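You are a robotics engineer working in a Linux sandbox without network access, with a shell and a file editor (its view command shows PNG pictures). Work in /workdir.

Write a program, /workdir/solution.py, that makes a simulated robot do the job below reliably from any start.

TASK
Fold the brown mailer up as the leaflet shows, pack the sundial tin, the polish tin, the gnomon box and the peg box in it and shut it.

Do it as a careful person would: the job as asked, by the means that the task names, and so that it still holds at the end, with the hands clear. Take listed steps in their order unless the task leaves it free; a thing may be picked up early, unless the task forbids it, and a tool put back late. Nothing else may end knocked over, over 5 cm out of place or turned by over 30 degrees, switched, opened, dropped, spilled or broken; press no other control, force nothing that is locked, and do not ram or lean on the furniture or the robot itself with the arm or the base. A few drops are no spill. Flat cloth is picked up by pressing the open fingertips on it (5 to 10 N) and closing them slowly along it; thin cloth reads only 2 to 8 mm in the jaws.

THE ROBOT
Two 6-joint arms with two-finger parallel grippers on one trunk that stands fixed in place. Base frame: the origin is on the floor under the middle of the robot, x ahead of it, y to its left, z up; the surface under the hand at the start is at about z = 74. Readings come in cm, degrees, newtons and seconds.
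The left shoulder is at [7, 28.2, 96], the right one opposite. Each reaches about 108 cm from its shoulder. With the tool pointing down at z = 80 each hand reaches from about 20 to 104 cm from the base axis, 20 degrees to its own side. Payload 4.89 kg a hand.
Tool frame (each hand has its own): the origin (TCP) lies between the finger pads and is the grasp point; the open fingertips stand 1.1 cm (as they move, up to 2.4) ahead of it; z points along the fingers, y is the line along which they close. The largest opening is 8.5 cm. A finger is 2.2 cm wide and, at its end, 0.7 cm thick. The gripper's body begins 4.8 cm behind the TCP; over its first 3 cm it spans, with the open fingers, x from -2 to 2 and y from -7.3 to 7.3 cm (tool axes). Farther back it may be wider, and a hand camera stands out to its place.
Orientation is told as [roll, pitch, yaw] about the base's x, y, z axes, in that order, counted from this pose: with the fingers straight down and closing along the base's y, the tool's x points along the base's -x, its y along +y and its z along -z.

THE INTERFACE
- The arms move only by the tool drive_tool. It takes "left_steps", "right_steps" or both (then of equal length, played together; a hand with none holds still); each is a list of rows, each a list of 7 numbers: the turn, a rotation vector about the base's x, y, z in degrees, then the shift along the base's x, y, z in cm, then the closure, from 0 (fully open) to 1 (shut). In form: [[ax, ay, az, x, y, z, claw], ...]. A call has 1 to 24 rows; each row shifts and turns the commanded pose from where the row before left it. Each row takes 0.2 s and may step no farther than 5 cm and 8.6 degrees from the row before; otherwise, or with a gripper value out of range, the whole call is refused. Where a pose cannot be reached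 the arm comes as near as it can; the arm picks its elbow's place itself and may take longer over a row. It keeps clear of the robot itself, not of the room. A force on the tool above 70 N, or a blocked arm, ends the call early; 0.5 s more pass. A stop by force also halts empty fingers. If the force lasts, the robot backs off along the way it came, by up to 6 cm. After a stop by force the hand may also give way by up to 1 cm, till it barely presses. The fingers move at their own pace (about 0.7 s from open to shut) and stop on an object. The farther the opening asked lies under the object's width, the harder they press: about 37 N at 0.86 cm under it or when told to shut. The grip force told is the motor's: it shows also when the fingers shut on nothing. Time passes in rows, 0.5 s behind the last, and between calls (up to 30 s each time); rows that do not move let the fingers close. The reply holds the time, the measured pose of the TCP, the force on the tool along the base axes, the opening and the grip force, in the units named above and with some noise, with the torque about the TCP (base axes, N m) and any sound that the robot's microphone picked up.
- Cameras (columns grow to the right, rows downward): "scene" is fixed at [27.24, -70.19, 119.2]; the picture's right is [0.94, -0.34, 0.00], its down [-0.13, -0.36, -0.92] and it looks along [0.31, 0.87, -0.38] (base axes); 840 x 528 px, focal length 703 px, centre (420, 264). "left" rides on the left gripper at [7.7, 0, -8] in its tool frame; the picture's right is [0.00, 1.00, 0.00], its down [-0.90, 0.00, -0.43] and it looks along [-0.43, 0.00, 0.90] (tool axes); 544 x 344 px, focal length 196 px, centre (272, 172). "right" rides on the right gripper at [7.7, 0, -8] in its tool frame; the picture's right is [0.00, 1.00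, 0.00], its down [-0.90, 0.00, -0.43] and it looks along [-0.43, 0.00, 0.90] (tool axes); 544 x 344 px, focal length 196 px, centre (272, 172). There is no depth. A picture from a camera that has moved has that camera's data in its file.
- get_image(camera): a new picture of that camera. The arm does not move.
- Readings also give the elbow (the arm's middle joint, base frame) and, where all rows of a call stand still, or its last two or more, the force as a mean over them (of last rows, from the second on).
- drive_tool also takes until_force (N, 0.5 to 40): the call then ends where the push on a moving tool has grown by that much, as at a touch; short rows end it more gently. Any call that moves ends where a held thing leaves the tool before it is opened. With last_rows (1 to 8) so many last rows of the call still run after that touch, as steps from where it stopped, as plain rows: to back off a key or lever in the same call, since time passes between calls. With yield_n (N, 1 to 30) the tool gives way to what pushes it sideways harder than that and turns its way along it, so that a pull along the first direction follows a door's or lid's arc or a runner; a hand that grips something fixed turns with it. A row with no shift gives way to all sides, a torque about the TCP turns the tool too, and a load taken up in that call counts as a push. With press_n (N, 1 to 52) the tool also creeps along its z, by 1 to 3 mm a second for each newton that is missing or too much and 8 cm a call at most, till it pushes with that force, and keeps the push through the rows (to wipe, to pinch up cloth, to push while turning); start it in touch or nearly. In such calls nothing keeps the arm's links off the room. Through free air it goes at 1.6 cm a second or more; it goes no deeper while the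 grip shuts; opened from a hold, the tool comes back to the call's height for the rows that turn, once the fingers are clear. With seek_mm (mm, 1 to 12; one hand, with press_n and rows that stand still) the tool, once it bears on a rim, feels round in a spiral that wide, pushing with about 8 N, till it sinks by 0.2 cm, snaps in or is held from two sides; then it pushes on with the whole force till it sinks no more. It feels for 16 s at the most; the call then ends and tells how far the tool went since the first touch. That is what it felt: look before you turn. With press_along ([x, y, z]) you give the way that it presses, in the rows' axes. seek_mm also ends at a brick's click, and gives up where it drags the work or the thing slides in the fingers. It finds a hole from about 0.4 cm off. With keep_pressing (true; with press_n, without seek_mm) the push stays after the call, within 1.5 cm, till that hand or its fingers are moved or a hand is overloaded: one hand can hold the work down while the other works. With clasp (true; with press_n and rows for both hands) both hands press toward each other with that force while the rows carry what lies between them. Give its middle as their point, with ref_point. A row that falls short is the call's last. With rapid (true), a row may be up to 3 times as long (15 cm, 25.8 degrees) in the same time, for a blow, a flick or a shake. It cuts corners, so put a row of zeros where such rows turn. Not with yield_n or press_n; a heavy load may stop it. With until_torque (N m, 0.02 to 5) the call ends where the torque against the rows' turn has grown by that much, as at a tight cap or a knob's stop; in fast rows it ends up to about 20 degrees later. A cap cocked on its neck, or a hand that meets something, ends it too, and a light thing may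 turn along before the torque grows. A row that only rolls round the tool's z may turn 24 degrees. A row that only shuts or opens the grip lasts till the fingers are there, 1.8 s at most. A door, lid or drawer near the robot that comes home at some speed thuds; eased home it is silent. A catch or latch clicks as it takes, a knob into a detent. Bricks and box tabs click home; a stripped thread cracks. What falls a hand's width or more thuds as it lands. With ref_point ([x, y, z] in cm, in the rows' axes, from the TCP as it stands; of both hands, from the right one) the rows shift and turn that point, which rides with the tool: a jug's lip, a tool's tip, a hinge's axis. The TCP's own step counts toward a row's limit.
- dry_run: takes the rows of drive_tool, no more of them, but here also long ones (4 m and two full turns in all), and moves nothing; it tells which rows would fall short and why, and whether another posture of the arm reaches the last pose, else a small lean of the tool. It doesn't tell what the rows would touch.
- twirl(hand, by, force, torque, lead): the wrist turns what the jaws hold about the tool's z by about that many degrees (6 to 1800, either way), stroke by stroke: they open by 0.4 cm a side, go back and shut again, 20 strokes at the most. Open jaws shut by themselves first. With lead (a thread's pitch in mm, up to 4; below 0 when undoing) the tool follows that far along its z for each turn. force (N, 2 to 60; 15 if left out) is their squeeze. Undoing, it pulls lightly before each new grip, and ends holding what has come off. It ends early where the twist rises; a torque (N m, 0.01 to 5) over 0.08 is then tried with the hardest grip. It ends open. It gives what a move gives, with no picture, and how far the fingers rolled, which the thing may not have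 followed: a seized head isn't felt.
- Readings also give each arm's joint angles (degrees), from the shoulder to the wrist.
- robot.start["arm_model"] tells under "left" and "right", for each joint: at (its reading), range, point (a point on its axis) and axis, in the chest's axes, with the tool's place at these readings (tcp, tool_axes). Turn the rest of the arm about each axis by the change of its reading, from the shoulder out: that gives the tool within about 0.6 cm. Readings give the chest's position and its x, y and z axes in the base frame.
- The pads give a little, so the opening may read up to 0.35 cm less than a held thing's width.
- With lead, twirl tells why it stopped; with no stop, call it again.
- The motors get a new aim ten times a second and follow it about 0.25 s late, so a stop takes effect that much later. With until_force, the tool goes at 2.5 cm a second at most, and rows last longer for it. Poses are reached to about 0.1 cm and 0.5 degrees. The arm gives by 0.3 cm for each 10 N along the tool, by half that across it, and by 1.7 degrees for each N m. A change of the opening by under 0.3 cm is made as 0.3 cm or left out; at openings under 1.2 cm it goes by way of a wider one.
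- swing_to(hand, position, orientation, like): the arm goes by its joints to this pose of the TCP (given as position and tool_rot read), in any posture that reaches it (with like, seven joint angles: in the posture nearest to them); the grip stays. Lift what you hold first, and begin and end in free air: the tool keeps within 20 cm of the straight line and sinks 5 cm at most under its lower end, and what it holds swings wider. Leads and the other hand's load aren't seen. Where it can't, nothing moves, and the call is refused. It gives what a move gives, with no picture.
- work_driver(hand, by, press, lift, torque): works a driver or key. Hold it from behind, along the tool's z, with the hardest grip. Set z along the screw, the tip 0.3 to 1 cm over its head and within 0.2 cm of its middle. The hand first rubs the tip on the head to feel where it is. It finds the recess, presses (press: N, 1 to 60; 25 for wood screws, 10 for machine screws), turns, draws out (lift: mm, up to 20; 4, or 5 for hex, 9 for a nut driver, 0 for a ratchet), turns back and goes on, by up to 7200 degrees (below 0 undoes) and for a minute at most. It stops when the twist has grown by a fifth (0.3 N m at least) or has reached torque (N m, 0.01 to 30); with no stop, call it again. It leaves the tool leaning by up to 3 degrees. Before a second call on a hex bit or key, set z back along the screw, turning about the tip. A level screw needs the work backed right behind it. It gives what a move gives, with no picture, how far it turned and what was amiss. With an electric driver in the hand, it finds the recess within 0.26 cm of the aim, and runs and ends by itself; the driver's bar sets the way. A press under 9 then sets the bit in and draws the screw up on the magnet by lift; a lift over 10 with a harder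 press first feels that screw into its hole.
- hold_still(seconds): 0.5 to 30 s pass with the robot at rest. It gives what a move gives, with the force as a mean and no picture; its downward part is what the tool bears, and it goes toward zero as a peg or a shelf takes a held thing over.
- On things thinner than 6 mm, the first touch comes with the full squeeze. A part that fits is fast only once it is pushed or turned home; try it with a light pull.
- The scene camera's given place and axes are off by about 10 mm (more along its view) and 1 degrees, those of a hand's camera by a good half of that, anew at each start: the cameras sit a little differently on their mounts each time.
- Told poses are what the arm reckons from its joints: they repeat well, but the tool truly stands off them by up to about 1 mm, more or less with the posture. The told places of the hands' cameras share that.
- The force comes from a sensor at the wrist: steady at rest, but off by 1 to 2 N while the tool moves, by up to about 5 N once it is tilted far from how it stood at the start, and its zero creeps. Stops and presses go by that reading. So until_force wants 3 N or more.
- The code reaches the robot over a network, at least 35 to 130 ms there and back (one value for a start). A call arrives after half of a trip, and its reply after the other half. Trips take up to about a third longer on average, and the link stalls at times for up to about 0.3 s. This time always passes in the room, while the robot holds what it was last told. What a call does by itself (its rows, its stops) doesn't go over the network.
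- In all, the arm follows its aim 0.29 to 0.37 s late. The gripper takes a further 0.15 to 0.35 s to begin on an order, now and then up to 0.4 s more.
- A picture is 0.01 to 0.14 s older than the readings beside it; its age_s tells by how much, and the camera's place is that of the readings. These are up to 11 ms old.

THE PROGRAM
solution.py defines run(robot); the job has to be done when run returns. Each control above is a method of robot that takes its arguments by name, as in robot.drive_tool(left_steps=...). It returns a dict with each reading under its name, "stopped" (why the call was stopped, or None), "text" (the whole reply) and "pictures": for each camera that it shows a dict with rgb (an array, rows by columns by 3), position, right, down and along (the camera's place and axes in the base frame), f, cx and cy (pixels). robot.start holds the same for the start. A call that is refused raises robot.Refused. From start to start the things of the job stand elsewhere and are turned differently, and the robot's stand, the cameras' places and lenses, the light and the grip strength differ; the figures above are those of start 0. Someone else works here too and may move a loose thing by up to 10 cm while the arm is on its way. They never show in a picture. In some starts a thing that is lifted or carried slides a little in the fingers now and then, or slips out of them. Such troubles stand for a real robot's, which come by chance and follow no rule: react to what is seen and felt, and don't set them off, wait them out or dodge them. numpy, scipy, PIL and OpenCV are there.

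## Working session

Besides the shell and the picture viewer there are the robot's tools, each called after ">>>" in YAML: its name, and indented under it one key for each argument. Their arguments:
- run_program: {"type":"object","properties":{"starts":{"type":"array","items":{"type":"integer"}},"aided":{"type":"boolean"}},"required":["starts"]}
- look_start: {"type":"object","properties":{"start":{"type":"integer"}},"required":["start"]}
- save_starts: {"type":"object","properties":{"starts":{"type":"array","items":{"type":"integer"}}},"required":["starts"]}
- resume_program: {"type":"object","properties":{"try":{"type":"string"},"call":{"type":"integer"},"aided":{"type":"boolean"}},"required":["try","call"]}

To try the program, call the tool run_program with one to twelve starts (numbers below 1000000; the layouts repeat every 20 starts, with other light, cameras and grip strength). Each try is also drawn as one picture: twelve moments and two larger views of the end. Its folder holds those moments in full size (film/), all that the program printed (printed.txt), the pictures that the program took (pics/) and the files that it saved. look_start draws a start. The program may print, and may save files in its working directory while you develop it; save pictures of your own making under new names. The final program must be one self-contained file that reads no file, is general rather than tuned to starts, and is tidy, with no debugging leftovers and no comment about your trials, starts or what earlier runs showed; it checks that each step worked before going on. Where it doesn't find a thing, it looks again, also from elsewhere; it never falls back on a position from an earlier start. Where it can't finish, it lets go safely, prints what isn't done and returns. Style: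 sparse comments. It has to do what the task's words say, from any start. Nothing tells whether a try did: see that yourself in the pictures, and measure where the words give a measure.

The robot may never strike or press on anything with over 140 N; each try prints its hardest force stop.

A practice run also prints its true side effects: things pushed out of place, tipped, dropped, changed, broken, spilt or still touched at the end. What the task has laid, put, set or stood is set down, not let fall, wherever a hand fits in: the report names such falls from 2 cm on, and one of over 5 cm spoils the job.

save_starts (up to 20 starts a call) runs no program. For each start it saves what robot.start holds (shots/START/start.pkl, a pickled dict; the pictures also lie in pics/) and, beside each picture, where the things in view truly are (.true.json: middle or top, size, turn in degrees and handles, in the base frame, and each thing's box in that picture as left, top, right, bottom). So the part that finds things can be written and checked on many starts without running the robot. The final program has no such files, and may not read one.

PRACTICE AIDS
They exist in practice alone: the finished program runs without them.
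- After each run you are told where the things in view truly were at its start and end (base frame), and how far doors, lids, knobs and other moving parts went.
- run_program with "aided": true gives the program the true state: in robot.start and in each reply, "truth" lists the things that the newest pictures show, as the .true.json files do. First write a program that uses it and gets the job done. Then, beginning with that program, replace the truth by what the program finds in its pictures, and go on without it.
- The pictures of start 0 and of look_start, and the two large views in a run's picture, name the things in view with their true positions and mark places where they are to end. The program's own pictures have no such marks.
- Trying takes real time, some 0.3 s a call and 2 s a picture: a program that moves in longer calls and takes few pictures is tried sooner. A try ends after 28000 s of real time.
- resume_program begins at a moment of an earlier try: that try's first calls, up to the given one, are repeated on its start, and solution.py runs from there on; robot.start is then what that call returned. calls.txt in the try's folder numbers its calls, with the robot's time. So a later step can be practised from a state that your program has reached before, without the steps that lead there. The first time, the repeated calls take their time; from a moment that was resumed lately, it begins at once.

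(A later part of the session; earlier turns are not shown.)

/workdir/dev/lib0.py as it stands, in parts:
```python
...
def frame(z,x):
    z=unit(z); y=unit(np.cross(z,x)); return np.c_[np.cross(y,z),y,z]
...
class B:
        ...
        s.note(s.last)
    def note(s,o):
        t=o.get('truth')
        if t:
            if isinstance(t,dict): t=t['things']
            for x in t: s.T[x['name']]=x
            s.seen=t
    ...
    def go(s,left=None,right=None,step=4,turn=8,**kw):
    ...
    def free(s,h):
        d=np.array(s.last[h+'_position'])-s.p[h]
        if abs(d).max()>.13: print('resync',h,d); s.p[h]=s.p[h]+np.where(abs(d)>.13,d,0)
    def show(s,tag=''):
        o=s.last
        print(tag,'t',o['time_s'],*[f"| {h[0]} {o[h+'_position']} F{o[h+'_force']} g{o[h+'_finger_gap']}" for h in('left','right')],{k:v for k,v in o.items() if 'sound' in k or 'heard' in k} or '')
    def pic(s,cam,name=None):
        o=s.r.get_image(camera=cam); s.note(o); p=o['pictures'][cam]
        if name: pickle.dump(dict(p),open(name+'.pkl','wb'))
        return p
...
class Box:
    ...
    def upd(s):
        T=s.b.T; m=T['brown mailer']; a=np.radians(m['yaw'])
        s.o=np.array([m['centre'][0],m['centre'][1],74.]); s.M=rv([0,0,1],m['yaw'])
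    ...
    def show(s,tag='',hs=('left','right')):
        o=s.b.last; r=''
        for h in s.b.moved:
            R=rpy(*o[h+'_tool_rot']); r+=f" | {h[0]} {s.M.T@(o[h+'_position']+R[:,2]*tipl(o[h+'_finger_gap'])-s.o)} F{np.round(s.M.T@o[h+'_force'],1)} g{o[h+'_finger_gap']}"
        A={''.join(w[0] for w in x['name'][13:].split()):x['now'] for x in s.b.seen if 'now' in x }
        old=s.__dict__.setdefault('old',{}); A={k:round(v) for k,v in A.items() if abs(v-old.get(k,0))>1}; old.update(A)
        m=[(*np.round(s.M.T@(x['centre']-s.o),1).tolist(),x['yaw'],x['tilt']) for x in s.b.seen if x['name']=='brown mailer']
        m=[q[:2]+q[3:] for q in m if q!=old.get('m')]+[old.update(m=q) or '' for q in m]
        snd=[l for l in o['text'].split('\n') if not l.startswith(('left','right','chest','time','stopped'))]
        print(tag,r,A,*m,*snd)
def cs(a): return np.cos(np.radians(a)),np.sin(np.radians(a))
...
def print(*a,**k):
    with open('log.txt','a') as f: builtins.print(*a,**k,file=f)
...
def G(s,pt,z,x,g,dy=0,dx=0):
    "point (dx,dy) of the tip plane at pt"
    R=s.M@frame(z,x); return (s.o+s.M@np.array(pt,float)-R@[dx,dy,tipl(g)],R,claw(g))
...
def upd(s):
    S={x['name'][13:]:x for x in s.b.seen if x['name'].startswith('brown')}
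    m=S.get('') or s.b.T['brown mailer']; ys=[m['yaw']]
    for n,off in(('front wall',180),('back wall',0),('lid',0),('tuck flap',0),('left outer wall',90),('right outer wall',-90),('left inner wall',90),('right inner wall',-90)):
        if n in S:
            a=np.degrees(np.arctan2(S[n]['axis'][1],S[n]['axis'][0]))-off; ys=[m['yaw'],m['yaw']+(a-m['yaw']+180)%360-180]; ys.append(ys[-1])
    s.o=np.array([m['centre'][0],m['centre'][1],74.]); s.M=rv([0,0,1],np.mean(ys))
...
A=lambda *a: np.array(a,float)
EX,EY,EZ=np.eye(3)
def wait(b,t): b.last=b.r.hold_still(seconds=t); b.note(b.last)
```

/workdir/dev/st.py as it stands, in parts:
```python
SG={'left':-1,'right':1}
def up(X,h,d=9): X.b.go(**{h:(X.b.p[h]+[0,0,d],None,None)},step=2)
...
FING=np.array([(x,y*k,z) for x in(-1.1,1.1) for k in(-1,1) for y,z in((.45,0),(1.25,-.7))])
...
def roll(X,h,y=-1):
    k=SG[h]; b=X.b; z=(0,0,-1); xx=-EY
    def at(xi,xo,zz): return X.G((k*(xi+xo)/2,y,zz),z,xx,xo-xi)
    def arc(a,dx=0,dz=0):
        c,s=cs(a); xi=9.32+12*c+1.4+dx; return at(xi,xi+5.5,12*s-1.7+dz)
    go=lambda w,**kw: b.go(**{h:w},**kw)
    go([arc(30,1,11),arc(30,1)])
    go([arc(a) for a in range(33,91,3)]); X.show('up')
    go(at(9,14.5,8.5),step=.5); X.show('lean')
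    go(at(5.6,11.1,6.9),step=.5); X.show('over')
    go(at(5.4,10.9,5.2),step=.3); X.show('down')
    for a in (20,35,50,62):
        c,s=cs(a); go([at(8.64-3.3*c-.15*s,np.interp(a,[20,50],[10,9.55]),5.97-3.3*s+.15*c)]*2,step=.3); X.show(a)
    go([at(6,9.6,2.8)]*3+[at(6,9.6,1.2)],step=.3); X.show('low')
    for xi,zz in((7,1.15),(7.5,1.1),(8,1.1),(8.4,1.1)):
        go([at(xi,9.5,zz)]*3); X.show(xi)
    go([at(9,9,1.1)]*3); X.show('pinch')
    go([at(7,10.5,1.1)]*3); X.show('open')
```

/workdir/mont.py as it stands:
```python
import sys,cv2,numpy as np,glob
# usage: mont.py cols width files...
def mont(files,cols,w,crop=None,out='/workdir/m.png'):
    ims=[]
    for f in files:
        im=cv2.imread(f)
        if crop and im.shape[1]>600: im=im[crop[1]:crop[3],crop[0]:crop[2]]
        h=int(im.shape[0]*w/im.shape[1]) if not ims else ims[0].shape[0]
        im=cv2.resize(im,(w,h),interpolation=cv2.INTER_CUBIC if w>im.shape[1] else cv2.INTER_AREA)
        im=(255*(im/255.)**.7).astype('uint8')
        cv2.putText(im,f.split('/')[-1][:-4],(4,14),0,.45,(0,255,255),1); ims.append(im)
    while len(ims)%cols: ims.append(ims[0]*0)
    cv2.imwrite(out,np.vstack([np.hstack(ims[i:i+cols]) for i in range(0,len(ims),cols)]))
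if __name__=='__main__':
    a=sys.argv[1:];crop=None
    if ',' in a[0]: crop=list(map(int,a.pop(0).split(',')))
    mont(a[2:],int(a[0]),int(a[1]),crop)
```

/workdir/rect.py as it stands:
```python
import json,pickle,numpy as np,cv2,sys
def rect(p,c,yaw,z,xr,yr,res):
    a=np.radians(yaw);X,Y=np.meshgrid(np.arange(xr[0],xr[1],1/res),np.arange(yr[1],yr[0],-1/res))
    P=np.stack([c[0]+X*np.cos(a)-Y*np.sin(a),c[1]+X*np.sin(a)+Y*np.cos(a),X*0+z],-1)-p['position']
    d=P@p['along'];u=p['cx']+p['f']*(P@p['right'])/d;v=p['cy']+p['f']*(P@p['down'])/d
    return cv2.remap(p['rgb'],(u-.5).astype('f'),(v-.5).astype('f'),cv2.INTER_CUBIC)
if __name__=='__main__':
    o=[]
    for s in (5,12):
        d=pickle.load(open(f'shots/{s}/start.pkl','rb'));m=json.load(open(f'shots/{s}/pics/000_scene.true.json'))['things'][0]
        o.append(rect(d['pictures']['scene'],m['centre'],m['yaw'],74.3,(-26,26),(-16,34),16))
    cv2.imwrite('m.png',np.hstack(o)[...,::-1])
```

View /workdir/m.png

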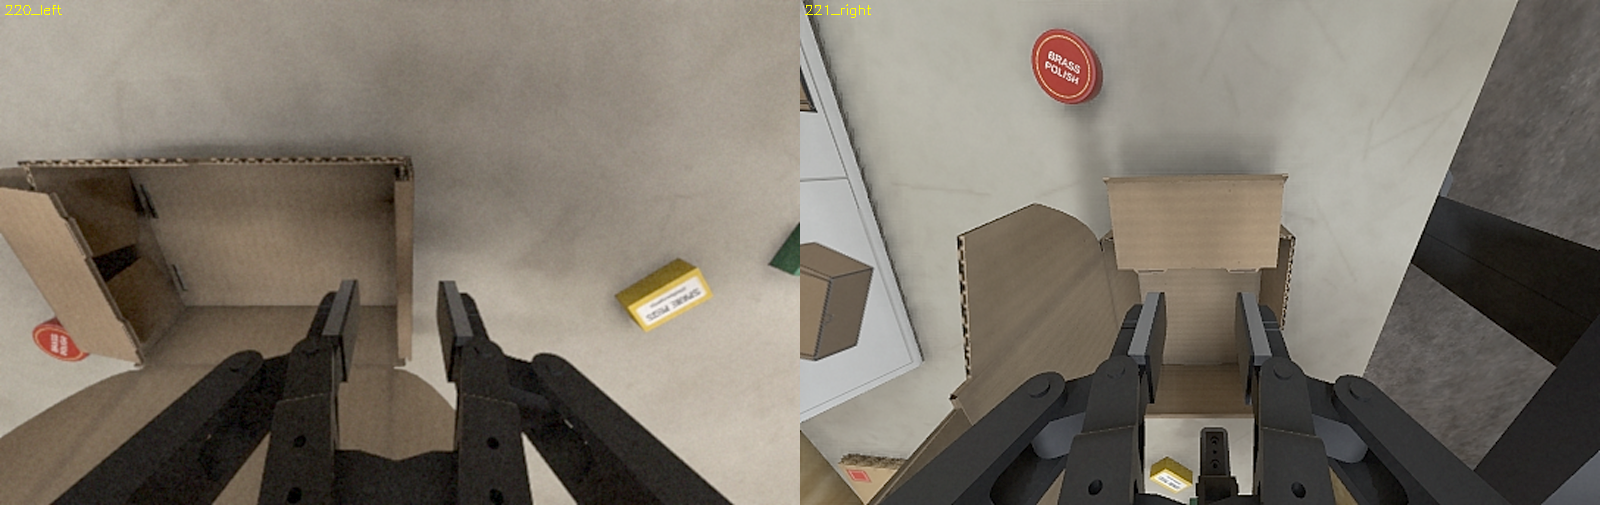

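```bash
cd /workdir; python - <<'E'
import pickle,numpy as np,cv2
from rect import rect
o=[]
for i in range(6):
    p=pickle.load(open(f'runs/002_start18/top{i}.pkl','rb')); print(i,np.round(p['position'],1))
    p={k:(np.array(v) if isinstance(v,list) else v) for k,v in p.items()}
    im=rect(p,(55.9,-6.7),-89,74.3,(-23,23),(-6.5,6.5),30)
    o.append(im)
cv2.imwrite('m.png',np.vstack(o[:4])[...,::-1])
E
```

```text
0 [ 62.   -6.2 108.1]
1 [58.  -6.  98.1]
2 [ 56.  -20.   91.1]
3 [56.   7.  91.1]
4 [74.  -6.  91.1]
5 [46.1 -6.1 91. ]
```

View /workdir/m.png

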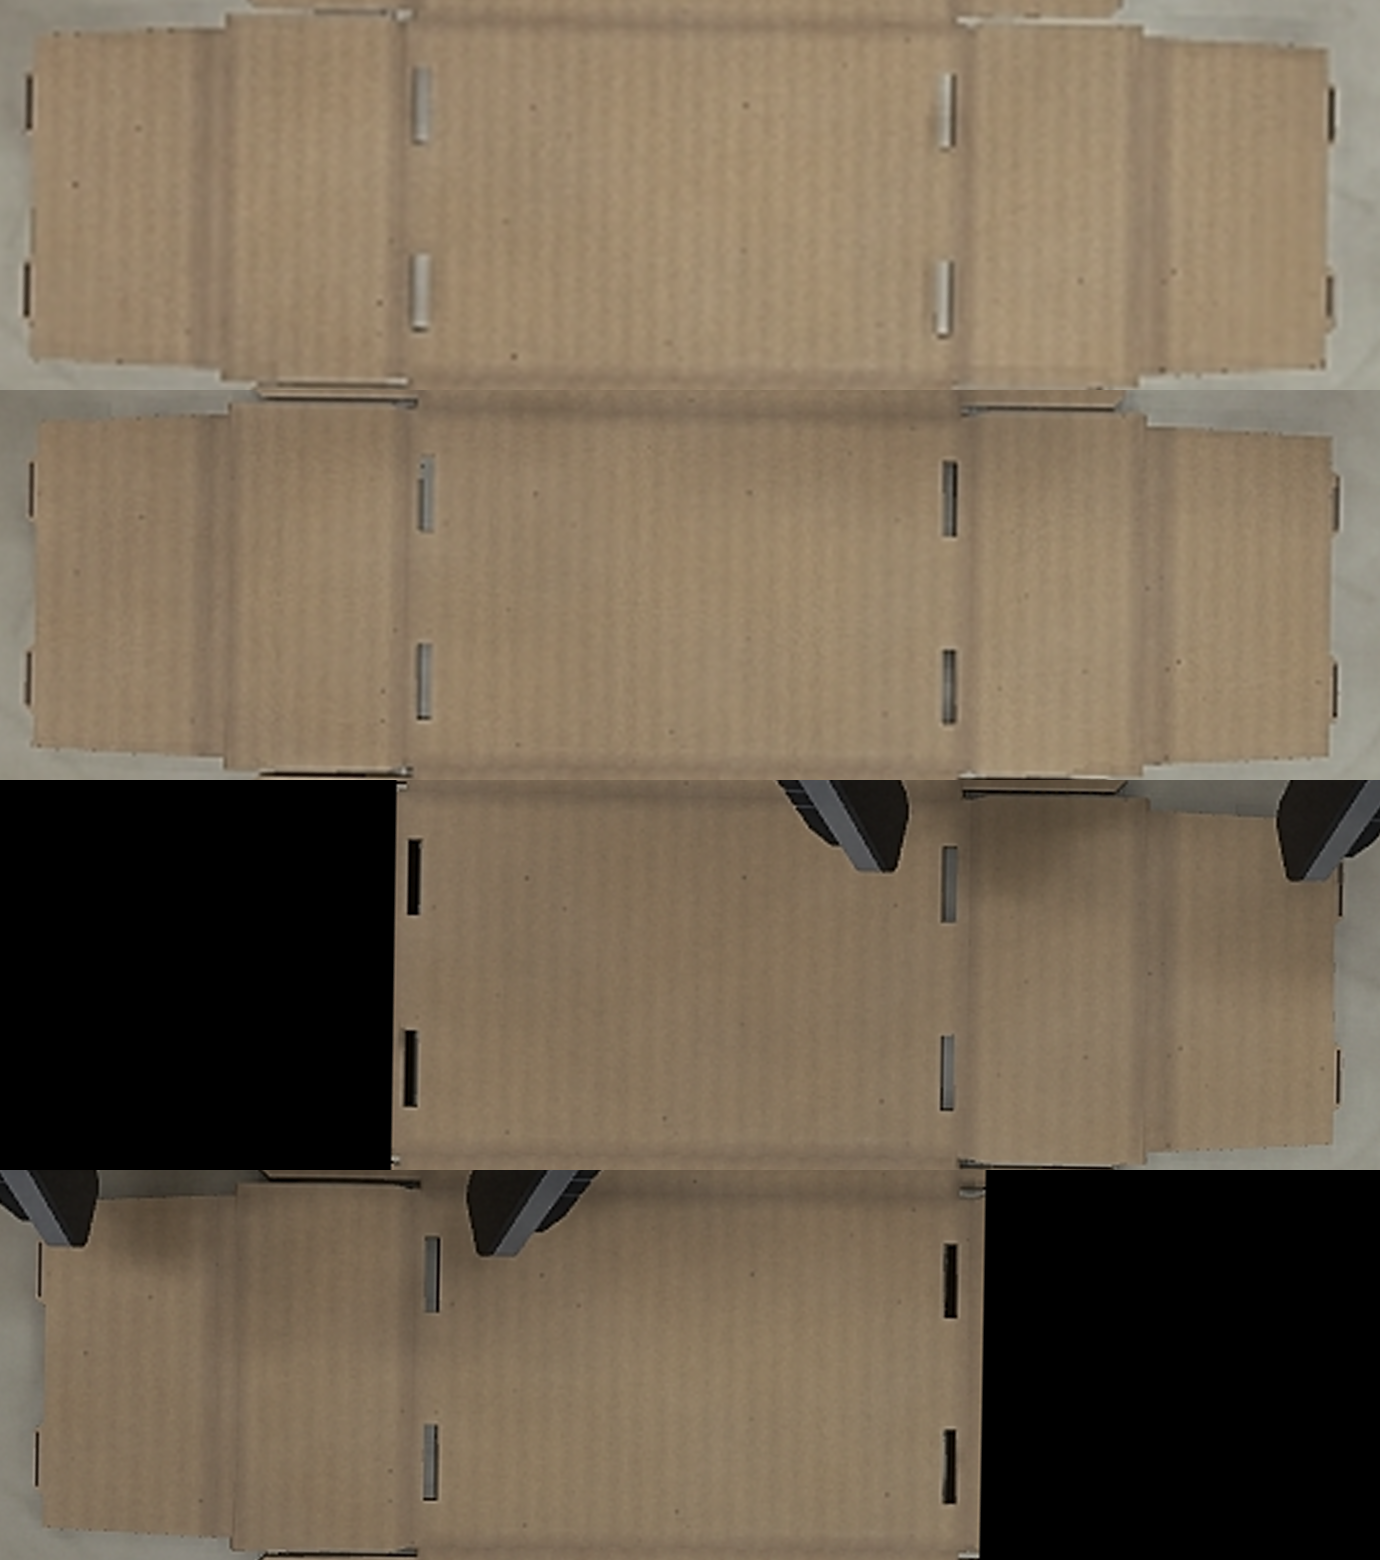

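```bash
cd /workdir; tail -4 runs/029_start18/calls.txt; python - <<'E'
s=open('dev/lib0.py').read()
s=s.replace("""    def note(s,o):
""","""    def note(s,o):
        snd=[l for l in o.get('text','').split('\\n') if not l.startswith(('left','right','chest','time','stopped'))]
        if snd and 'time_s' in o and o is not s.r.start: print('  TXT',o['time_s'],*[l[:120] for l in snd])
""")
s=s.replace("print(tag,r,A,*m,*snd)","print(tag,r,A,*m)")
s=s.replace("if abs(v-old.get(k,0))>1}","if abs(v-old.get(k,0))>1 or k in getattr(s,'watch',())}")
open('dev/lib0.py','w').write(s)
E
cat > dev/t2.py <<'E'
def run(robot):
    b=B(robot); X=Box(b); X.watch=('low','lwt','liw')
    at=lambda z,x=-9.0: X.G((x,0,z),(0,0,-1),-EX,3)
    b.go(left=[at(12),at(6.8)]); b.free('left')
    for z in (6.2,6.0,5.8,5.5,5.2):
        b.go(left=at(z),step=.15); X.show(z)
    b.go(left=at(6.8),step=.3); X.show('rel')
    wait(b,5); X.show()
    b.go(left=at(12,-1)); b.pic('left')
E
./R
```

```text
176 424.7 s drive_tool
177 426.1 s drive_tool
178 426.2 s get_image
179 426.2 s get_image
```

>>> resume_program:
  try: "029_start18"
  call: 177
  aided: true

```text
start 18: the program ran to its end; ended at 444 s after 11 calls; force stops 0; side effects: none; picture: runs/030_start18/film.png
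truly, at the start (base frame, cm): brown mailer middle [55.9, -6.7, 74.1], turned -89.0 degrees; sundial tin middle [54.3, -35.0, 74.9], turned -158.0 degrees; brown mailer inside top [56.3, -6.7, 74.3], turned -89.0 degrees; polish tin middle [67.1, -25.7, 74.9], turned 157.0 degrees; gnomon box middle [55.2, 33.8, 74.8], turned 89.0 degrees; peg box middle [59.8, 22.7, 74.8], turned -44.0 degrees; brown mailer right wall top middle [56.1, -22.2, 74.1], turned to 0.0 degrees (shut 90.0, open 0.0); brown mailer right outer wall middle [56.1, -19.0, 74.1], turned to -0.0 degrees (shut 90.0, open 0.0); brown mailer right front ear middle [47.4, -18.4, 74.1], turned to -0.0 degrees (shut 90.0, open 0.0); brown mailer right inner wall middle [56.1, -25.4, 74.1], turned to 0.0 degrees (shut 90.0, open 0.0); brown mailer right back ear middle [64.7, -18.2, 74.1], turned to 0.0 degrees (shut 90.0, open 0.0); brown mailer front wall middle [47.1, -6.8, 74.1], turned to 0.0 degrees (shut 90.0, open 0.0); brown mailer left inner wall middle [55.7, 11.9, 74.1], turned to 0.0 degrees (shut 90.0, open 0.0); brown mailer back wall middle [64.7, -6.6, 74.1], turned to -0.0 degrees (shut 90.0, open 0.0); brown mailer left wall top middle [55.7, 8.8, 74.1], turned to 0.0 degrees (shut 90.0, open 0.0); brown mailer left back ear middle [64.4, 5.0, 74.1], turned to 0.0 degrees (shut 90.0, open 0.0)
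truly, at the end (base frame, cm): brown mailer middle [57.3, -6.8, 74.1], turned -86.0 degrees; sundial tin middle [54.3, -35.0, 74.9], turned -158.0 degrees; brown mailer inside top [57.7, -6.8, 74.3], turned -86.0 degrees; polish tin middle [67.1, -25.7, 74.9], turned 157.0 degrees; gnomon box middle [55.2, 33.8, 74.8], turned 89.0 degrees; peg box middle [59.8, 22.7, 74.8], turned -44.0 degrees; brown mailer lid middle [63.8, -6.4, 85.7], turned to -1.1 degrees (shut 90.0, open 0.0); brown mailer right lid wing middle [64.6, -16.7, 85.8], turned to 0.1 degrees (shut 90.0, open 0.0); brown mailer tuck flap middle [64.2, -6.3, 93.9], turned to 4.9 degrees (shut 90.0, open 0.0); brown mailer right inner wall middle [58.0, -17.1, 80.0], turned to 57.3 degrees (shut 90.0, open 0.0); brown mailer left wall top middle [56.6, 2.2, 80.0], turned to 88.8 degrees (shut 90.0, open 0.0); brown mailer left lid wing middle [63.2, 4.0, 85.8], turned to -1.5 degrees (shut 90.0, open 0.0); brown mailer right wall top middle [58.2, -19.9, 78.8], turned to 56.7 degrees (shut 90.0, open 0.0); brown mailer front wall middle [51.2, -7.3, 77.0], turned to 86.9 degrees (shut 90.0, open 0.0); brown mailer back wall middle [63.3, -6.4, 77.1], turned to 87.0 degrees (shut 90.0, open 0.0); brown mailer left inner wall middle [56.6, 1.8, 77.1], turned to 90.5 degrees (shut 90.0, open 0.0)
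truly, parts that move: brown mailer right wall top turns from 90 (shut) to 0 (open) degrees: 0 at the start, 0 to 89.9 on the way, 56.7 at the end; brown mailer right outer wall turns from 90 (shut) to 0 (open) degrees: -0 at the start, -0 to 89.9 on the way, 88.2 at the end; brown mailer right front ear turns from 90 (shut) to 0 (open) degrees: -0 at the start, -0 to 89.6 on the way, 83.8 at the end; brown mailer right inner wall turns from 90 (shut) to 0 (open) degrees: 0 at the start, 0 to 109.3 on the way, 57.3 at the end; brown mailer right back ear turns from 90 (shut) to 0 (open) degrees: 0 at the start, 0 to 0 on the way, 0 at the end; brown mailer front wall turns from 90 (shut) to 0 (open) degrees: 0 at the start, 0 to 91.4 on the way, 86.9 at the end; brown mailer left inner wall turns from 90 (shut) to 0 (open) degrees: 0 at the start, 0 to 109.6 on the way, 90.5 at the end; brown mailer back wall turns from 90 (shut) to 0 (open) degrees: -0 at the start, -0 to 87 on the way, 87 at the end
```

```bash
cd /workdir; ./G
```

```text
6.2 | l [-9.01 -0.08 6.3 ] F[-0.2 -0.4 2.8] g3.01 {lwt: 77, liw: 102, low: 90, lfe: 90, lbe: 90, llw: -2, riw: 57, rwt: 57, l: -1} (0.0, 0.0, -86.0, 0) 
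6.0 | l [-9. -0.08 6.26] F[-0.6 -1.1 6.3] g3.01 {lwt: 80, liw: 100, low: 90} 
 TXT 433.1 heard: click, click
5.8 | l [-8.94 -0.05 6.2 ] F[0.2 -1.9 11.3] g3.04 {lwt: 80, liw: 99, low: 90} 
5.5 | l [-8.94 -0.04 6.14] F[0.4 -2.5 15.4] g3.07 {lwt: 86, liw: 93, low: 90} 
5.2 | l [-8.89 -0.02 6.11] F[0.3 -3.4 21.5] g3.13 {lwt: 89, liw: 92, low: 90} 
rel | l [-9.03 0. 6.85] F[0.8 -0.5 -0.2] g3.01 {lwt: 89, liw: 90, low: 90} (0.0, 0.1, -86.0, 0) 
 | l [-9.03 0.01 6.84] F[0.7 -0.3 -0.4] g3.01 {lwt: 89, liw: 90, low: 90} 
```

```bash
cd /workdir; cat > dev/t2.py <<'E'
def run(robot):
    b=B(robot); X=Box(b); b.p['left'][2]-=.4; X.watch=('row','rwt','riw')
    h='right';k=1
    def at(xi,xo,zz): return X.G((k*(xi+xo)/2,-1,zz),(0,0,-1),-EY,xo-xi)
    go=lambda w,**kw: b.go(**{h:w},**kw)
    go([at(7,10.5,1.7)]); go([at(8,10,1.7)]*3); X.show('a')
    go([at(8.55,9.45,1.7)]*5); X.show('pinch')
    for z in (1.4,1.1,.8,.5,.2):
        go(at(8.55,9.45,z),step=.1); X.show(z)
    go([at(8.2,9.8,.7)]*3); X.show('ease')
    go([at(7,10.5,1)]*3); X.show('open')
E
./R
```

```text
(no output)
```

>>> resume_program:
  try: "028_start18"
  call: 148
  aided: true

```text
start 18: the program ran to its end; ended at 386 s after 10 calls; force stops 0; side effects: order box left front ear is still touched; order box left back ear is still touched; order box left dust is still touched; picture: runs/031_start18/film.png
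truly, at the start (base frame, cm): brown mailer middle [55.9, -6.7, 74.1], turned -89.0 degrees; sundial tin middle [54.3, -35.0, 74.9], turned -158.0 degrees; brown mailer inside top [56.3, -6.7, 74.3], turned -89.0 degrees; polish tin middle [67.1, -25.7, 74.9], turned 157.0 degrees; gnomon box middle [55.2, 33.8, 74.8], turned 89.0 degrees; peg box middle [59.8, 22.7, 74.8], turned -44.0 degrees; brown mailer right wall top middle [56.1, -22.2, 74.1], turned to 0.0 degrees (shut 90.0, open 0.0); brown mailer right outer wall middle [56.1, -19.0, 74.1], turned to -0.0 degrees (shut 90.0, open 0.0); brown mailer right front ear middle [47.4, -18.4, 74.1], turned to -0.0 degrees (shut 90.0, open 0.0); brown mailer right inner wall middle [56.1, -25.4, 74.1], turned to 0.0 degrees (shut 90.0, open 0.0); brown mailer right back ear middle [64.7, -18.2, 74.1], turned to 0.0 degrees (shut 90.0, open 0.0); brown mailer front wall middle [47.1, -6.8, 74.1], turned to 0.0 degrees (shut 90.0, open 0.0); brown mailer left inner wall middle [55.7, 11.9, 74.1], turned to 0.0 degrees (shut 90.0, open 0.0); brown mailer back wall middle [64.7, -6.6, 74.1], turned to -0.0 degrees (shut 90.0, open 0.0); brown mailer left wall top middle [55.7, 8.8, 74.1], turned to 0.0 degrees (shut 90.0, open 0.0); brown mailer left back ear middle [64.4, 5.0, 74.1], turned to 0.0 degrees (shut 90.0, open 0.0)
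truly, at the end (base frame, cm): brown mailer middle [56.9, -7.0, 74.2], turned -86.0 degrees; sundial tin middle [54.3, -35.0, 74.9], turned -158.0 degrees; brown mailer inside top [57.3, -7.0, 74.3], turned -86.0 degrees; polish tin middle [67.1, -25.7, 74.9], turned 157.0 degrees; gnomon box middle [55.2, 33.8, 74.8], turned 89.0 degrees; peg box middle [59.8, 22.7, 74.8], turned -44.0 degrees; brown mailer right inner wall middle [57.4, -15.6, 77.3], turned to 109.3 degrees (shut 90.0, open 0.0); brown mailer right outer wall middle [57.5, -16.3, 77.1], turned to 89.9 degrees (shut 90.0, open 0.0); brown mailer right front ear middle [54.3, -16.2, 76.9], turned to 89.6 degrees (shut 90.0, open 0.0); brown mailer right wall top middle [57.5, -16.0, 80.1], turned to 69.4 degrees (shut 90.0, open 0.0); brown mailer left wall top middle [56.0, 6.5, 78.6], turned to 8.1 degrees (shut 90.0, open 0.0); brown mailer left outer wall middle [56.1, 4.3, 76.3], turned to 46.3 degrees (shut 90.0, open 0.0); brown mailer left front ear middle [53.1, 1.8, 76.9], turned to 88.8 degrees (shut 90.0, open 0.0); brown mailer left back ear middle [59.5, 2.3, 76.9], turned to 87.9 degrees (shut 90.0, open 0.0); brown mailer left inner wall middle [55.9, 8.2, 81.3], turned to 3.8 degrees (shut 90.0, open 0.0); brown mailer left lid wing middle [62.4, 3.7, 85.8], turned to -2.8 degrees (shut 90.0, open 0.0)
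truly, parts that move: brown mailer right wall top turns from 90 (shut) to 0 (open) degrees: 0 at the start, 0 to 70 on the way, 69.4 at the end; brown mailer right outer wall turns from 90 (shut) to 0 (open) degrees: -0 at the start, -0 to 90 on the way, 89.9 at the end; brown mailer right front ear turns from 90 (shut) to 0 (open) degrees: -0 at the start, -0 to 89.6 on the way, 89.6 at the end; brown mailer right inner wall turns from 90 (shut) to 0 (open) degrees: 0 at the start, 0 to 110.6 on the way, 109.3 at the end; brown mailer right back ear turns from 90 (shut) to 0 (open) degrees: 0 at the start, 0 to 0 on the way, 0 at the end; brown mailer front wall turns from 90 (shut) to 0 (open) degrees: 0 at the start, 0 to 0 on the way, 0 at the end; brown mailer left inner wall turns from 90 (shut) to 0 (open) degrees: 0 at the start, 0 to 3.8 on the way, 3.8 at the end; brown mailer back wall turns from 90 (shut) to 0 (open) degrees: -0 at the start, -0 to -0 on the way, -0 at the end
```

```bash
cd /workdir; ./G
```

```text
a | r [9.01 -0.98 1.68] F[-0.5 0.3 -1. ] g2.01 {riw: 109, row: 90, rwt: 69, rfe: 90, lwt: 8, low: 46, lfe: 89, lbe: 88, liw: 4, llw: -3} (0.0, 0.0, -86.0, 0) 
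pinch | r [9.03 -0.99 1.68] F[0.9 0.8 -0.8] g0.96 {riw: 111, row: 90, rwt: 69} (0.0, 0.0, -86.0, 0) 
1.4 | r [9.03 -0.98 1.63] F[0.5 0.2 4.7] g0.96 {riw: 110, row: 90, rwt: 70} (0.0, 0.0, -86.0, 0) 
1.1 | r [9.01 -0.96 1.31] F[2.7 0.6 5.3] g0.96 {riw: 110, row: 90, rwt: 70} 
0.8 | r [9.04 -0.95 0.99] F[2.9 0.9 6.6] g0.96 {riw: 110, row: 90, rwt: 70} 
0.5 | r [9.04 -0.96 0.69] F[1.7 3.4 5. ] g0.96 {row: 90, riw: 110, rwt: 70} 
0.2 | r [9.03 -0.98 0.41] F[2.8 1. 5.2] g0.96 {row: 90, riw: 110, rwt: 70} 
ease | r [9.01 -1.06 0.64] F[-0.2 0.3 -1.1] g1.61 {row: 90, riw: 109, rwt: 69} (0.0, 0.0, -86.0, 0) 
open | r [8.77 -1.06 0.9 ] F[-0.6 0.6 -0.8] g3.53 {riw: 109, row: 90, rwt: 69} 
```

```bash
cd /workdir; cat > dev/t2.py <<'E'
def run(robot):
    b=B(robot); X=Box(b); b.p['left'][2]-=.4; X.watch=('row','rwt','riw','fw','bw')
    up(X,'right',8); X.show('upR')
    at=lambda z,x=9: X.G((x,0,z),(0,0,-1),-EY,0)
    b.go(right=[at(9,3)]*3); b.pic('right')
    b.go(right=[at(9),at(6.8)]); b.free('right')
    for z in (6.2,6.0,5.8,5.5,5.2):
        b.go(right=at(z),step=.15); X.show(z)
    b.go(right=at(6.8),step=.3); X.show('rel')
    b.go(right=[at(9),at(9,3)]); b.pic('right'); X.show()
E
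./R
```

```text
(no output)
```

>>> resume_program:
  try: "028_start18"
  call: 148
  aided: true

```text
start 18: the program ran to its end; ended at 387 s after 12 calls; force stops 0; side effects: order box left front ear is still touched; order box left back ear is still touched; order box left dust is still touched; picture: runs/032_start18/film.png
truly, at the start (base frame, cm): brown mailer middle [55.9, -6.7, 74.1], turned -89.0 degrees; sundial tin middle [54.3, -35.0, 74.9], turned -158.0 degrees; brown mailer inside top [56.3, -6.7, 74.3], turned -89.0 degrees; polish tin middle [67.1, -25.7, 74.9], turned 157.0 degrees; gnomon box middle [55.2, 33.8, 74.8], turned 89.0 degrees; peg box middle [59.8, 22.7, 74.8], turned -44.0 degrees; brown mailer right wall top middle [56.1, -22.2, 74.1], turned to 0.0 degrees (shut 90.0, open 0.0); brown mailer right outer wall middle [56.1, -19.0, 74.1], turned to -0.0 degrees (shut 90.0, open 0.0); brown mailer right front ear middle [47.4, -18.4, 74.1], turned to -0.0 degrees (shut 90.0, open 0.0); brown mailer right inner wall middle [56.1, -25.4, 74.1], turned to 0.0 degrees (shut 90.0, open 0.0); brown mailer right back ear middle [64.7, -18.2, 74.1], turned to 0.0 degrees (shut 90.0, open 0.0); brown mailer front wall middle [47.1, -6.8, 74.1], turned to 0.0 degrees (shut 90.0, open 0.0); brown mailer left inner wall middle [55.7, 11.9, 74.1], turned to 0.0 degrees (shut 90.0, open 0.0); brown mailer back wall middle [64.7, -6.6, 74.1], turned to -0.0 degrees (shut 90.0, open 0.0); brown mailer left wall top middle [55.7, 8.8, 74.1], turned to 0.0 degrees (shut 90.0, open 0.0); brown mailer left back ear middle [64.4, 5.0, 74.1], turned to 0.0 degrees (shut 90.0, open 0.0)
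truly, at the end (base frame, cm): brown mailer middle [56.9, -7.0, 74.2], turned -86.0 degrees; sundial tin middle [54.3, -35.0, 74.9], turned -158.0 degrees; brown mailer inside top [57.3, -6.9, 74.3], turned -86.0 degrees; polish tin middle [67.1, -25.7, 74.9], turned 157.0 degrees; gnomon box middle [55.2, 33.8, 74.8], turned 89.0 degrees; peg box middle [59.8, 22.7, 74.8], turned -44.0 degrees; brown mailer left wall top middle [56.0, 6.5, 78.6], turned to 8.1 degrees (shut 90.0, open 0.0); brown mailer left outer wall middle [56.1, 4.3, 76.3], turned to 46.3 degrees (shut 90.0, open 0.0); brown mailer left front ear middle [53.1, 1.8, 76.9], turned to 89.3 degrees (shut 90.0, open 0.0); brown mailer left back ear middle [59.5, 2.3, 76.9], turned to 88.5 degrees (shut 90.0, open 0.0); brown mailer left inner wall middle [55.8, 8.2, 81.3], turned to 3.8 degrees (shut 90.0, open 0.0); brown mailer lid middle [63.0, -6.6, 85.7], turned to -5.0 degrees (shut 90.0, open 0.0); brown mailer right wall top middle [57.5, -16.0, 80.1], turned to 69.7 degrees (shut 90.0, open 0.0); brown mailer left lid wing middle [62.4, 3.8, 85.8], turned to -2.8 degrees (shut 90.0, open 0.0); brown mailer right lid wing middle [63.7, -16.9, 85.8], turned to 0.1 degrees (shut 90.0, open 0.0); brown mailer right inner wall middle [57.5, -15.6, 77.3], turned to 108.5 degrees (shut 90.0, open 0.0)
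truly, parts that move: brown mailer right wall top turns from 90 (shut) to 0 (open) degrees: 0 at the start, 0 to 70.1 on the way, 69.7 at the end; brown mailer right outer wall turns from 90 (shut) to 0 (open) degrees: -0 at the start, -0 to 89.9 on the way, 89.8 at the end; brown mailer right front ear turns from 90 (shut) to 0 (open) degrees: -0 at the start, -0 to 89.6 on the way, 89.6 at the end; brown mailer right inner wall turns from 90 (shut) to 0 (open) degrees: 0 at the start, 0 to 109.3 on the way, 108.5 at the end; brown mailer right back ear turns from 90 (shut) to 0 (open) degrees: 0 at the start, 0 to 0 on the way, 0 at the end; brown mailer front wall turns from 90 (shut) to 0 (open) degrees: 0 at the start, 0 to 0 on the way, 0 at the end; brown mailer left inner wall turns from 90 (shut) to 0 (open) degrees: 0 at the start, 0 to 3.8 on the way, 3.8 at the end; brown mailer back wall turns from 90 (shut) to 0 (open) degrees: -0 at the start, -0 to -0 on the way, -0 at the end
```

```bash
cd /workdir; ./G; python mont.py 2 800 $(./L)/pics/*.png
```

```text
upR | r [8.74 -1.14 9. ] F[-0.2 1.2 -1.6] g3.47 {lwt: 8, low: 46, lfe: 89, lbe: 88, rwt: 69, liw: 4, riw: 109, llw: -3, row: 90} (0.0, 0.0, -86.0, 0) 
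6.2 | r [8.95 -0.04 6.28] F[0.2 0.2 1.5] {rwt: 70, riw: 109, row: 90} 
6.0 | r [8.94 -0.02 6.25] F[0.3 0.2 5.9] {rwt: 70, riw: 109, row: 90} 
5.8 | r [8.94 -0.02 6.24] F[0.2 -1.3 11. ] {rwt: 70, riw: 109, row: 90} 
5.5 | r [8.94 -0.02 6.23] F[1.2 -3.4 18.6] {rwt: 70, riw: 108, row: 90} 
5.2 | r [8.92 0.01 6.23] F[1.6 -5.4 25.3] {rwt: 70, riw: 108, row: 90} 
rel | r [8.9 0.05 6.76] F[0.1 0.1 -0.5] {rwt: 70, riw: 108, row: 90} 
 | r [2.91 0.03 9. ] F[-1.1 0.8 -1. ] {l: -5, rwt: 70, riw: 108} (0.0, 0.0, -86.0, 0) 
```

View /workdir/m.png

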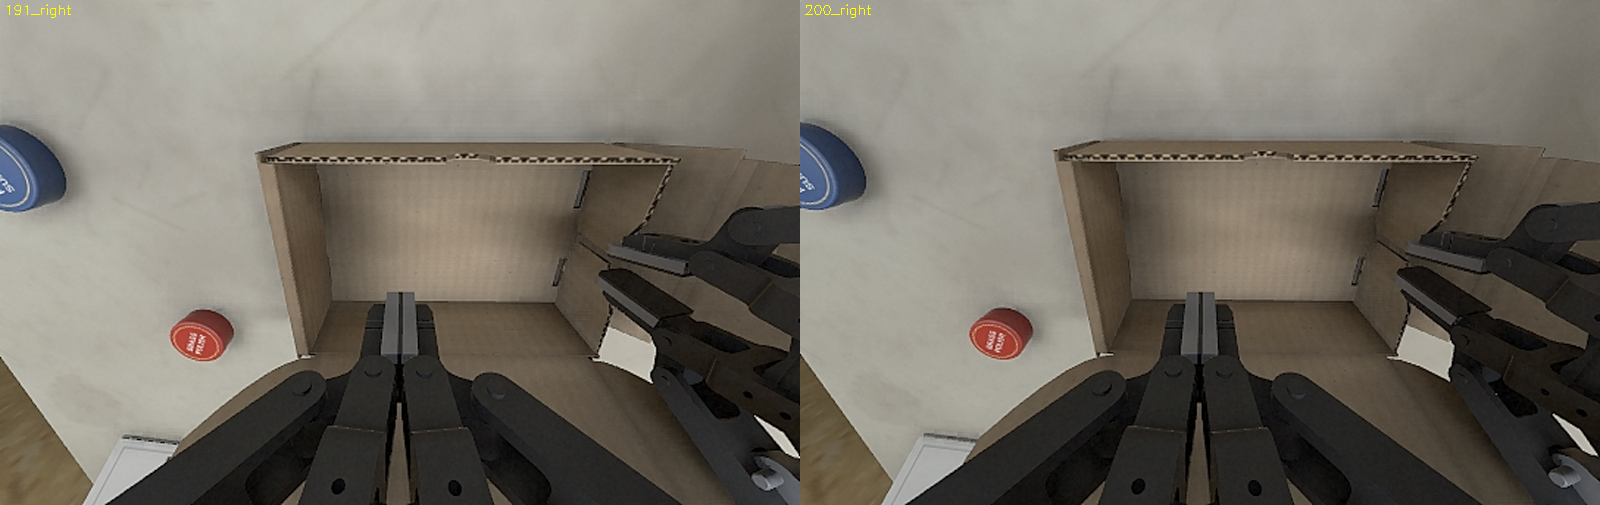

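```bash
cd /workdir; cat > dev/t2.py <<'E'
def run(robot):
    b=B(robot); X=Box(b); b.p['left'][2]-=.4; X.watch=('row','rwt','riw','fw','bw')
    h='right';k=1
    def at(xi,xo,zz): return X.G((k*(xi+xo)/2,-1,zz),(0,0,-1),-EY,xo-xi)
    go=lambda w,**kw: b.go(**{h:w},**kw)
    def ears(): print([(x['name'][13:],x.get('centre'),x['now']) for x in b.seen if 'ear' in x['name'] or 'lid'==x['name'][-3:]])
    ears()
    for i in range(3):
        b.go(left=(b.p['left']+[0,0,.3],None,None),step=.1); X.show('Lup'); ears()
    b.pic('right')
    go([at(8,10,1.1)]*3); X.show('a')
    go([at(8.55,9.45,1.1)]*5); X.show('pinch')
    go([at(8.2,9.8,1.1)]*3); X.show('ease')
    go([at(7,10.5,1.1)]*3); X.show('open'); ears()
    up(X,'right',8); X.show('upR')
    at=lambda z,x=9: X.G((x,0,z),(0,0,-1),-EY,0)
    b.go(right=[at(9)]*3+[at(6.8)]); b.free('right')
    for z in (6.2,5.8,5.5,5.2):
        b.go(right=at(z),step=.15); X.show(z)
    b.go(right=at(6.8),step=.3); X.show('rel')
    b.pic('right'); X.show()
E
./R
```

```text
(no output)
```

>>> resume_program:
  try: "028_start18"
  call: 148
  aided: true

```text
start 18: the program ran to its end; ended at 393 s after 16 calls; force stops 0; side effects: order box left front ear is still touched; order box left back ear is still touched; picture: runs/033_start18/film.png
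truly, at the start (base frame, cm): brown mailer middle [55.9, -6.7, 74.1], turned -89.0 degrees; sundial tin middle [54.3, -35.0, 74.9], turned -158.0 degrees; brown mailer inside top [56.3, -6.7, 74.3], turned -89.0 degrees; polish tin middle [67.1, -25.7, 74.9], turned 157.0 degrees; gnomon box middle [55.2, 33.8, 74.8], turned 89.0 degrees; peg box middle [59.8, 22.7, 74.8], turned -44.0 degrees; brown mailer right wall top middle [56.1, -22.2, 74.1], turned to 0.0 degrees (shut 90.0, open 0.0); brown mailer right outer wall middle [56.1, -19.0, 74.1], turned to -0.0 degrees (shut 90.0, open 0.0); brown mailer right front ear middle [47.4, -18.4, 74.1], turned to -0.0 degrees (shut 90.0, open 0.0); brown mailer right inner wall middle [56.1, -25.4, 74.1], turned to 0.0 degrees (shut 90.0, open 0.0); brown mailer right back ear middle [64.7, -18.2, 74.1], turned to 0.0 degrees (shut 90.0, open 0.0); brown mailer front wall middle [47.1, -6.8, 74.1], turned to 0.0 degrees (shut 90.0, open 0.0); brown mailer left inner wall middle [55.7, 11.9, 74.1], turned to 0.0 degrees (shut 90.0, open 0.0); brown mailer back wall middle [64.7, -6.6, 74.1], turned to -0.0 degrees (shut 90.0, open 0.0); brown mailer left wall top middle [55.7, 8.8, 74.1], turned to 0.0 degrees (shut 90.0, open 0.0); brown mailer left back ear middle [64.4, 5.0, 74.1], turned to 0.0 degrees (shut 90.0, open 0.0)
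truly, at the end (base frame, cm): brown mailer middle [56.8, -7.0, 74.1], turned -86.0 degrees; sundial tin middle [54.3, -35.0, 74.9], turned -158.0 degrees; brown mailer inside top [57.2, -7.0, 74.3], turned -86.0 degrees; polish tin middle [67.1, -25.7, 74.9], turned 157.0 degrees; gnomon box middle [55.2, 33.8, 74.8], turned 89.0 degrees; peg box middle [59.8, 22.7, 74.8], turned -44.0 degrees; brown mailer right wall top middle [57.5, -16.0, 80.0], turned to 87.7 degrees (shut 90.0, open 0.0); brown mailer left wall top middle [55.9, 6.5, 78.6], turned to 8.1 degrees (shut 90.0, open 0.0); brown mailer left outer wall middle [56.1, 4.3, 76.3], turned to 46.3 degrees (shut 90.0, open 0.0); brown mailer left front ear middle [52.8, 1.8, 77.1], turned to 86.8 degrees (shut 90.0, open 0.0); brown mailer left back ear middle [59.7, 2.4, 77.1], turned to 85.0 degrees (shut 90.0, open 0.0); brown mailer left inner wall middle [55.8, 8.2, 81.3], turned to 3.8 degrees (shut 90.0, open 0.0); brown mailer right inner wall middle [57.4, -15.7, 77.1], turned to 91.6 degrees (shut 90.0, open 0.0); brown mailer right outer wall middle [57.5, -16.4, 77.1], turned to 89.5 degrees (shut 90.0, open 0.0); brown mailer right front ear middle [54.0, -16.3, 77.1], turned to 89.5 degrees (shut 90.0, open 0.0); brown mailer right lid wing middle [64.2, -16.9, 85.8], turned to 0.1 degrees (shut 90.0, open 0.0)
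truly, parts that move: brown mailer right wall top turns from 90 (shut) to 0 (open) degrees: 0 at the start, 0 to 88.8 on the way, 87.7 at the end; brown mailer right outer wall turns from 90 (shut) to 0 (open) degrees: -0 at the start, -0 to 90 on the way, 89.5 at the end; brown mailer right front ear turns from 90 (shut) to 0 (open) degrees: -0 at the start, -0 to 89.6 on the way, 89.5 at the end; brown mailer right inner wall turns from 90 (shut) to 0 (open) degrees: 0 at the start, 0 to 109.3 on the way, 91.6 at the end; brown mailer right back ear turns from 90 (shut) to 0 (open) degrees: 0 at the start, 0 to 0 on the way, 0 at the end; brown mailer front wall turns from 90 (shut) to 0 (open) degrees: 0 at the start, 0 to 0 on the way, 0 at the end; brown mailer left inner wall turns from 90 (shut) to 0 (open) degrees: 0 at the start, 0 to 3.8 on the way, 3.8 at the end; brown mailer back wall turns from 90 (shut) to 0 (open) degrees: -0 at the start, -0 to -0 on the way, -0 at the end
```

```bash
cd /workdir; ./G; python mont.py 2 800 $(./L)/pics/*.png
```

```text
[(right front ear, [54.3, -16.2, 76.9], 89.6), (left front ear, [53.1, 1.8, 76.9], 89.2), (left back ear, [59.5, 2.3, 76.9], 88.3)]
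Lup | l [-9.15 -0.12 4.39] F[0.1 -1.2 5.9] g2.39 {riw: 109, row: 90, rfe: 90, rwt: 69, lwt: 8, low: 46, lfe: 89, lbe: 88, liw: 4, llw: -3} (0.0, 0.0, -86.0, 0) 
[(right front ear, [54.3, -16.2, 76.9], 89.6), (left front ear, [53.0, 1.8, 76.9], 89.1), (left back ear, [59.5, 2.3, 76.9], 88.2)]
Lup | l [-9.15 -0.13 4.57] F[0.2 -0.5 2.5] g2.33 {riw: 109, row: 90, rwt: 69} 
[(right front ear, [54.3, -16.2, 76.9], 89.6), (left front ear, [53.0, 1.8, 76.9], 89.4), (left back ear, [59.6, 2.3, 76.9], 88.1)]
Lup | l [-9.2 -0.14 4.85] F[0.6 -0.7 1.8] g1.43 {riw: 109, row: 90, rwt: 70, lfe: 87, lbe: 85, llw: -2} 
[(right front ear, [54.1, -16.2, 77.0], 89.6), (left front ear, [52.8, 1.9, 77.0], 87.0), (left back ear, [59.8, 2.4, 77.1], 85.1)]
a | r [8.97 -1.07 1.04] F[-1. -0.2 -0.6] g2.01 {riw: 109, row: 90, rwt: 70} (-0.0, -0.1, -86.0, 0) 
pinch | r [9.06 -1.05 1.04] F[1.4 0.3 -1.2] g0.96 {riw: 109, row: 90, rwt: 71} (-0.0, -0.1, -86.0, 0) 
ease | r [9.06 -1.06 1.05] F[-0.7 0.5 -1.1] g1.61 {riw: 103, row: 90, rwt: 76} (-0.0, -0.1, -86.0, 0) 
open | r [8.8 -1.01 1.08] F[-0.7 1. -1. ] g3.53 {riw: 103, row: 90, rwt: 76} 
[(right front ear, [54.0, -16.3, 77.1], 89.5), (left front ear, [52.7, 1.8, 77.1], 86.9), (left back ear, [59.8, 2.4, 77.2], 84.9)]
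upR | r [8.74 -1.09 9.05] F[-0.2 0.6 -1.5] g3.53 {rwt: 77, riw: 102, row: 90} 
6.2 | r [9. -0.08 6.21] F[-0.4 0.6 0.7] {rwt: 78, riw: 101, row: 90} 
 TXT 389.1 heard: click, click
5.8 | r [8.94 -0.02 6.15] F[-0.6 -1.2 8.7] {rwt: 81, riw: 98, row: 90} 
5.5 | r [8.94 -0.02 6.1 ] F[-1.4 -3.9 15.5] {rwt: 85, riw: 96, row: 90} 
5.2 | r [8.9 -0.02 6.07] F[-1.4 -5.8 20.8] {rwt: 89, riw: 92, row: 90} 
rel | r [8.96 -0.04 6.8 ] F[-0.6 0.7 -1.1] {rwt: 88, riw: 92, row: 90} 
 | r [8.96 -0.04 6.8 ] F[-0.6 0.7 -1.1] {rwt: 88, riw: 92, row: 90} 
```

View /workdir/m.png

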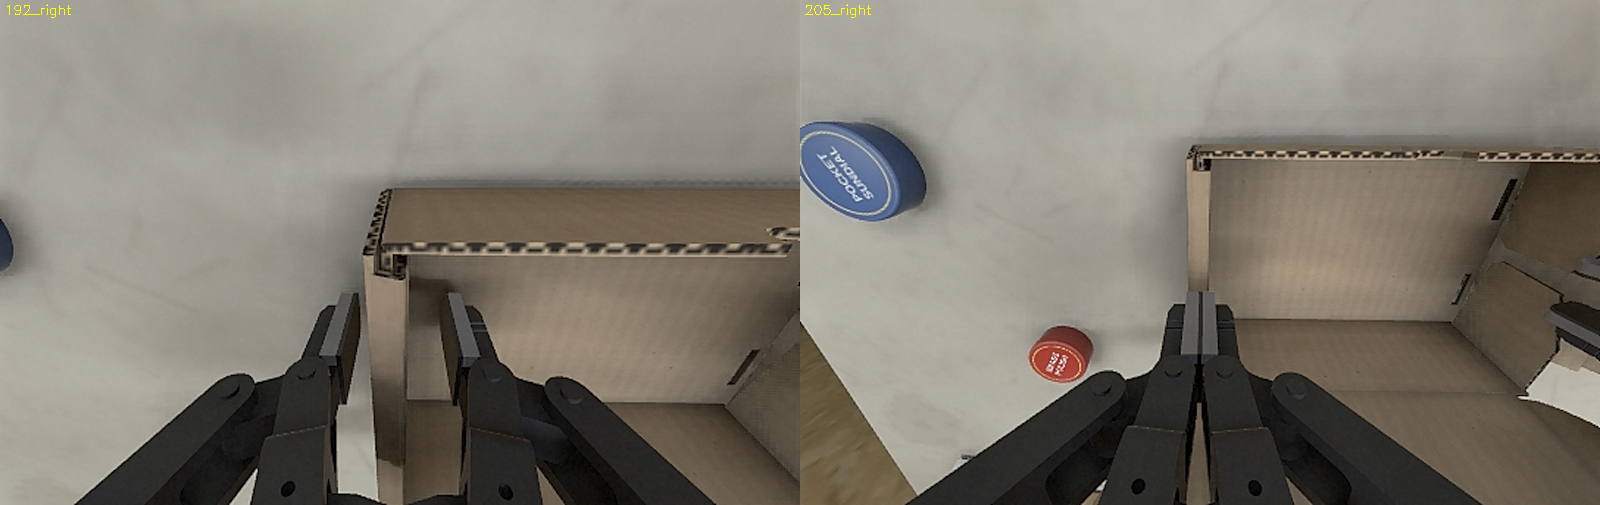

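```bash
cd /workdir
tail -3 runs/033_start18/calls.txt
python - <<'E'
s=open('dev/st.py').read()
s=s.replace("""    go([at(9,9,1.1)]*3); X.show('pinch')
""","""    go([at(8.55,9.45,1.1)]*5); X.show('pinch')
    go([at(8.2,9.8,1.1)]*3)
""")
s+='''
def seat(X,h,lean=0,y=0,press=1.1,dx=0,x=9.1):
    k=SG[h]; c,s=cs(lean); at=lambda z: X.G((k*x,y,z),(-k*s,0,-c),(k,0,0),4,0,dx)
    X.b.go(**{h:[at(10),at(6.8)]}); X.b.free(h)
    X.b.go(**{h:at(6.12-press)},step=.15); X.show('seat')
def wing(X,h,lid=86,top=125):
    k=SG[h]; c,s=cs(lid); u=A(0,c,s); n=A(0,-s,c); xx=(k,0,0)
    z=(-k*.77,0,-.64); Fg=FING@frame(z,xx).T
    def at(a,e=3.4,out=0):
        c,s=cs(a); m=-s*k*EX+c*n
        q=A(k*8.25,6.2,5.95)+3.8*u+e*(c*k*EX+s*n)
        q=q-m*(.15+max(Fg@m))
        return X.G(q+out*A(k,0,.5),z,xx,0)
    X.b.go(**{h:[at(90,5,10),at(-20,3.6,6),at(-20,3.6)]},step=3)
    for a0 in (0,45,90):
        X.b.go(**{h:[at(min(a,top)) for a in range(a0,a0+46,15)]},step=.6); X.show('wing')
    wait(X.b,2)
    X.b.go(**{h:[at(a) for a in range(top,50,-15)]},step=.8); X.show('rest')
    X.b.go(**{h:at(55,3.4,7)},step=3)
'''
open('dev/st.py','w').write(s)
E
cat > dev/t2.py <<'E'
def run(robot):
    b=B(robot); X=Box(b)
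    up(X,'left',8); up(X,'right',3); X.upd()
    seat(X,'right')
    roll(X,'left'); up(X,'left',8); seat(X,'left'); X.upd()
    up(X,'left',4); up(X,'right',3); X.upd(); b.pic('left')
    seat(X,'right',15,-1,1.4,0,9.47)
    wing(X,'left'); b.pic('scene')
    up(X,'right',4); X.upd(); seat(X,'left',20,-1.5,1.4,-.5,9.47)
    wing(X,'right'); b.pic('scene')
E
./R
```

```text
162 391.2 s drive_tool
163 393.0 s drive_tool
164 393.1 s get_image
```

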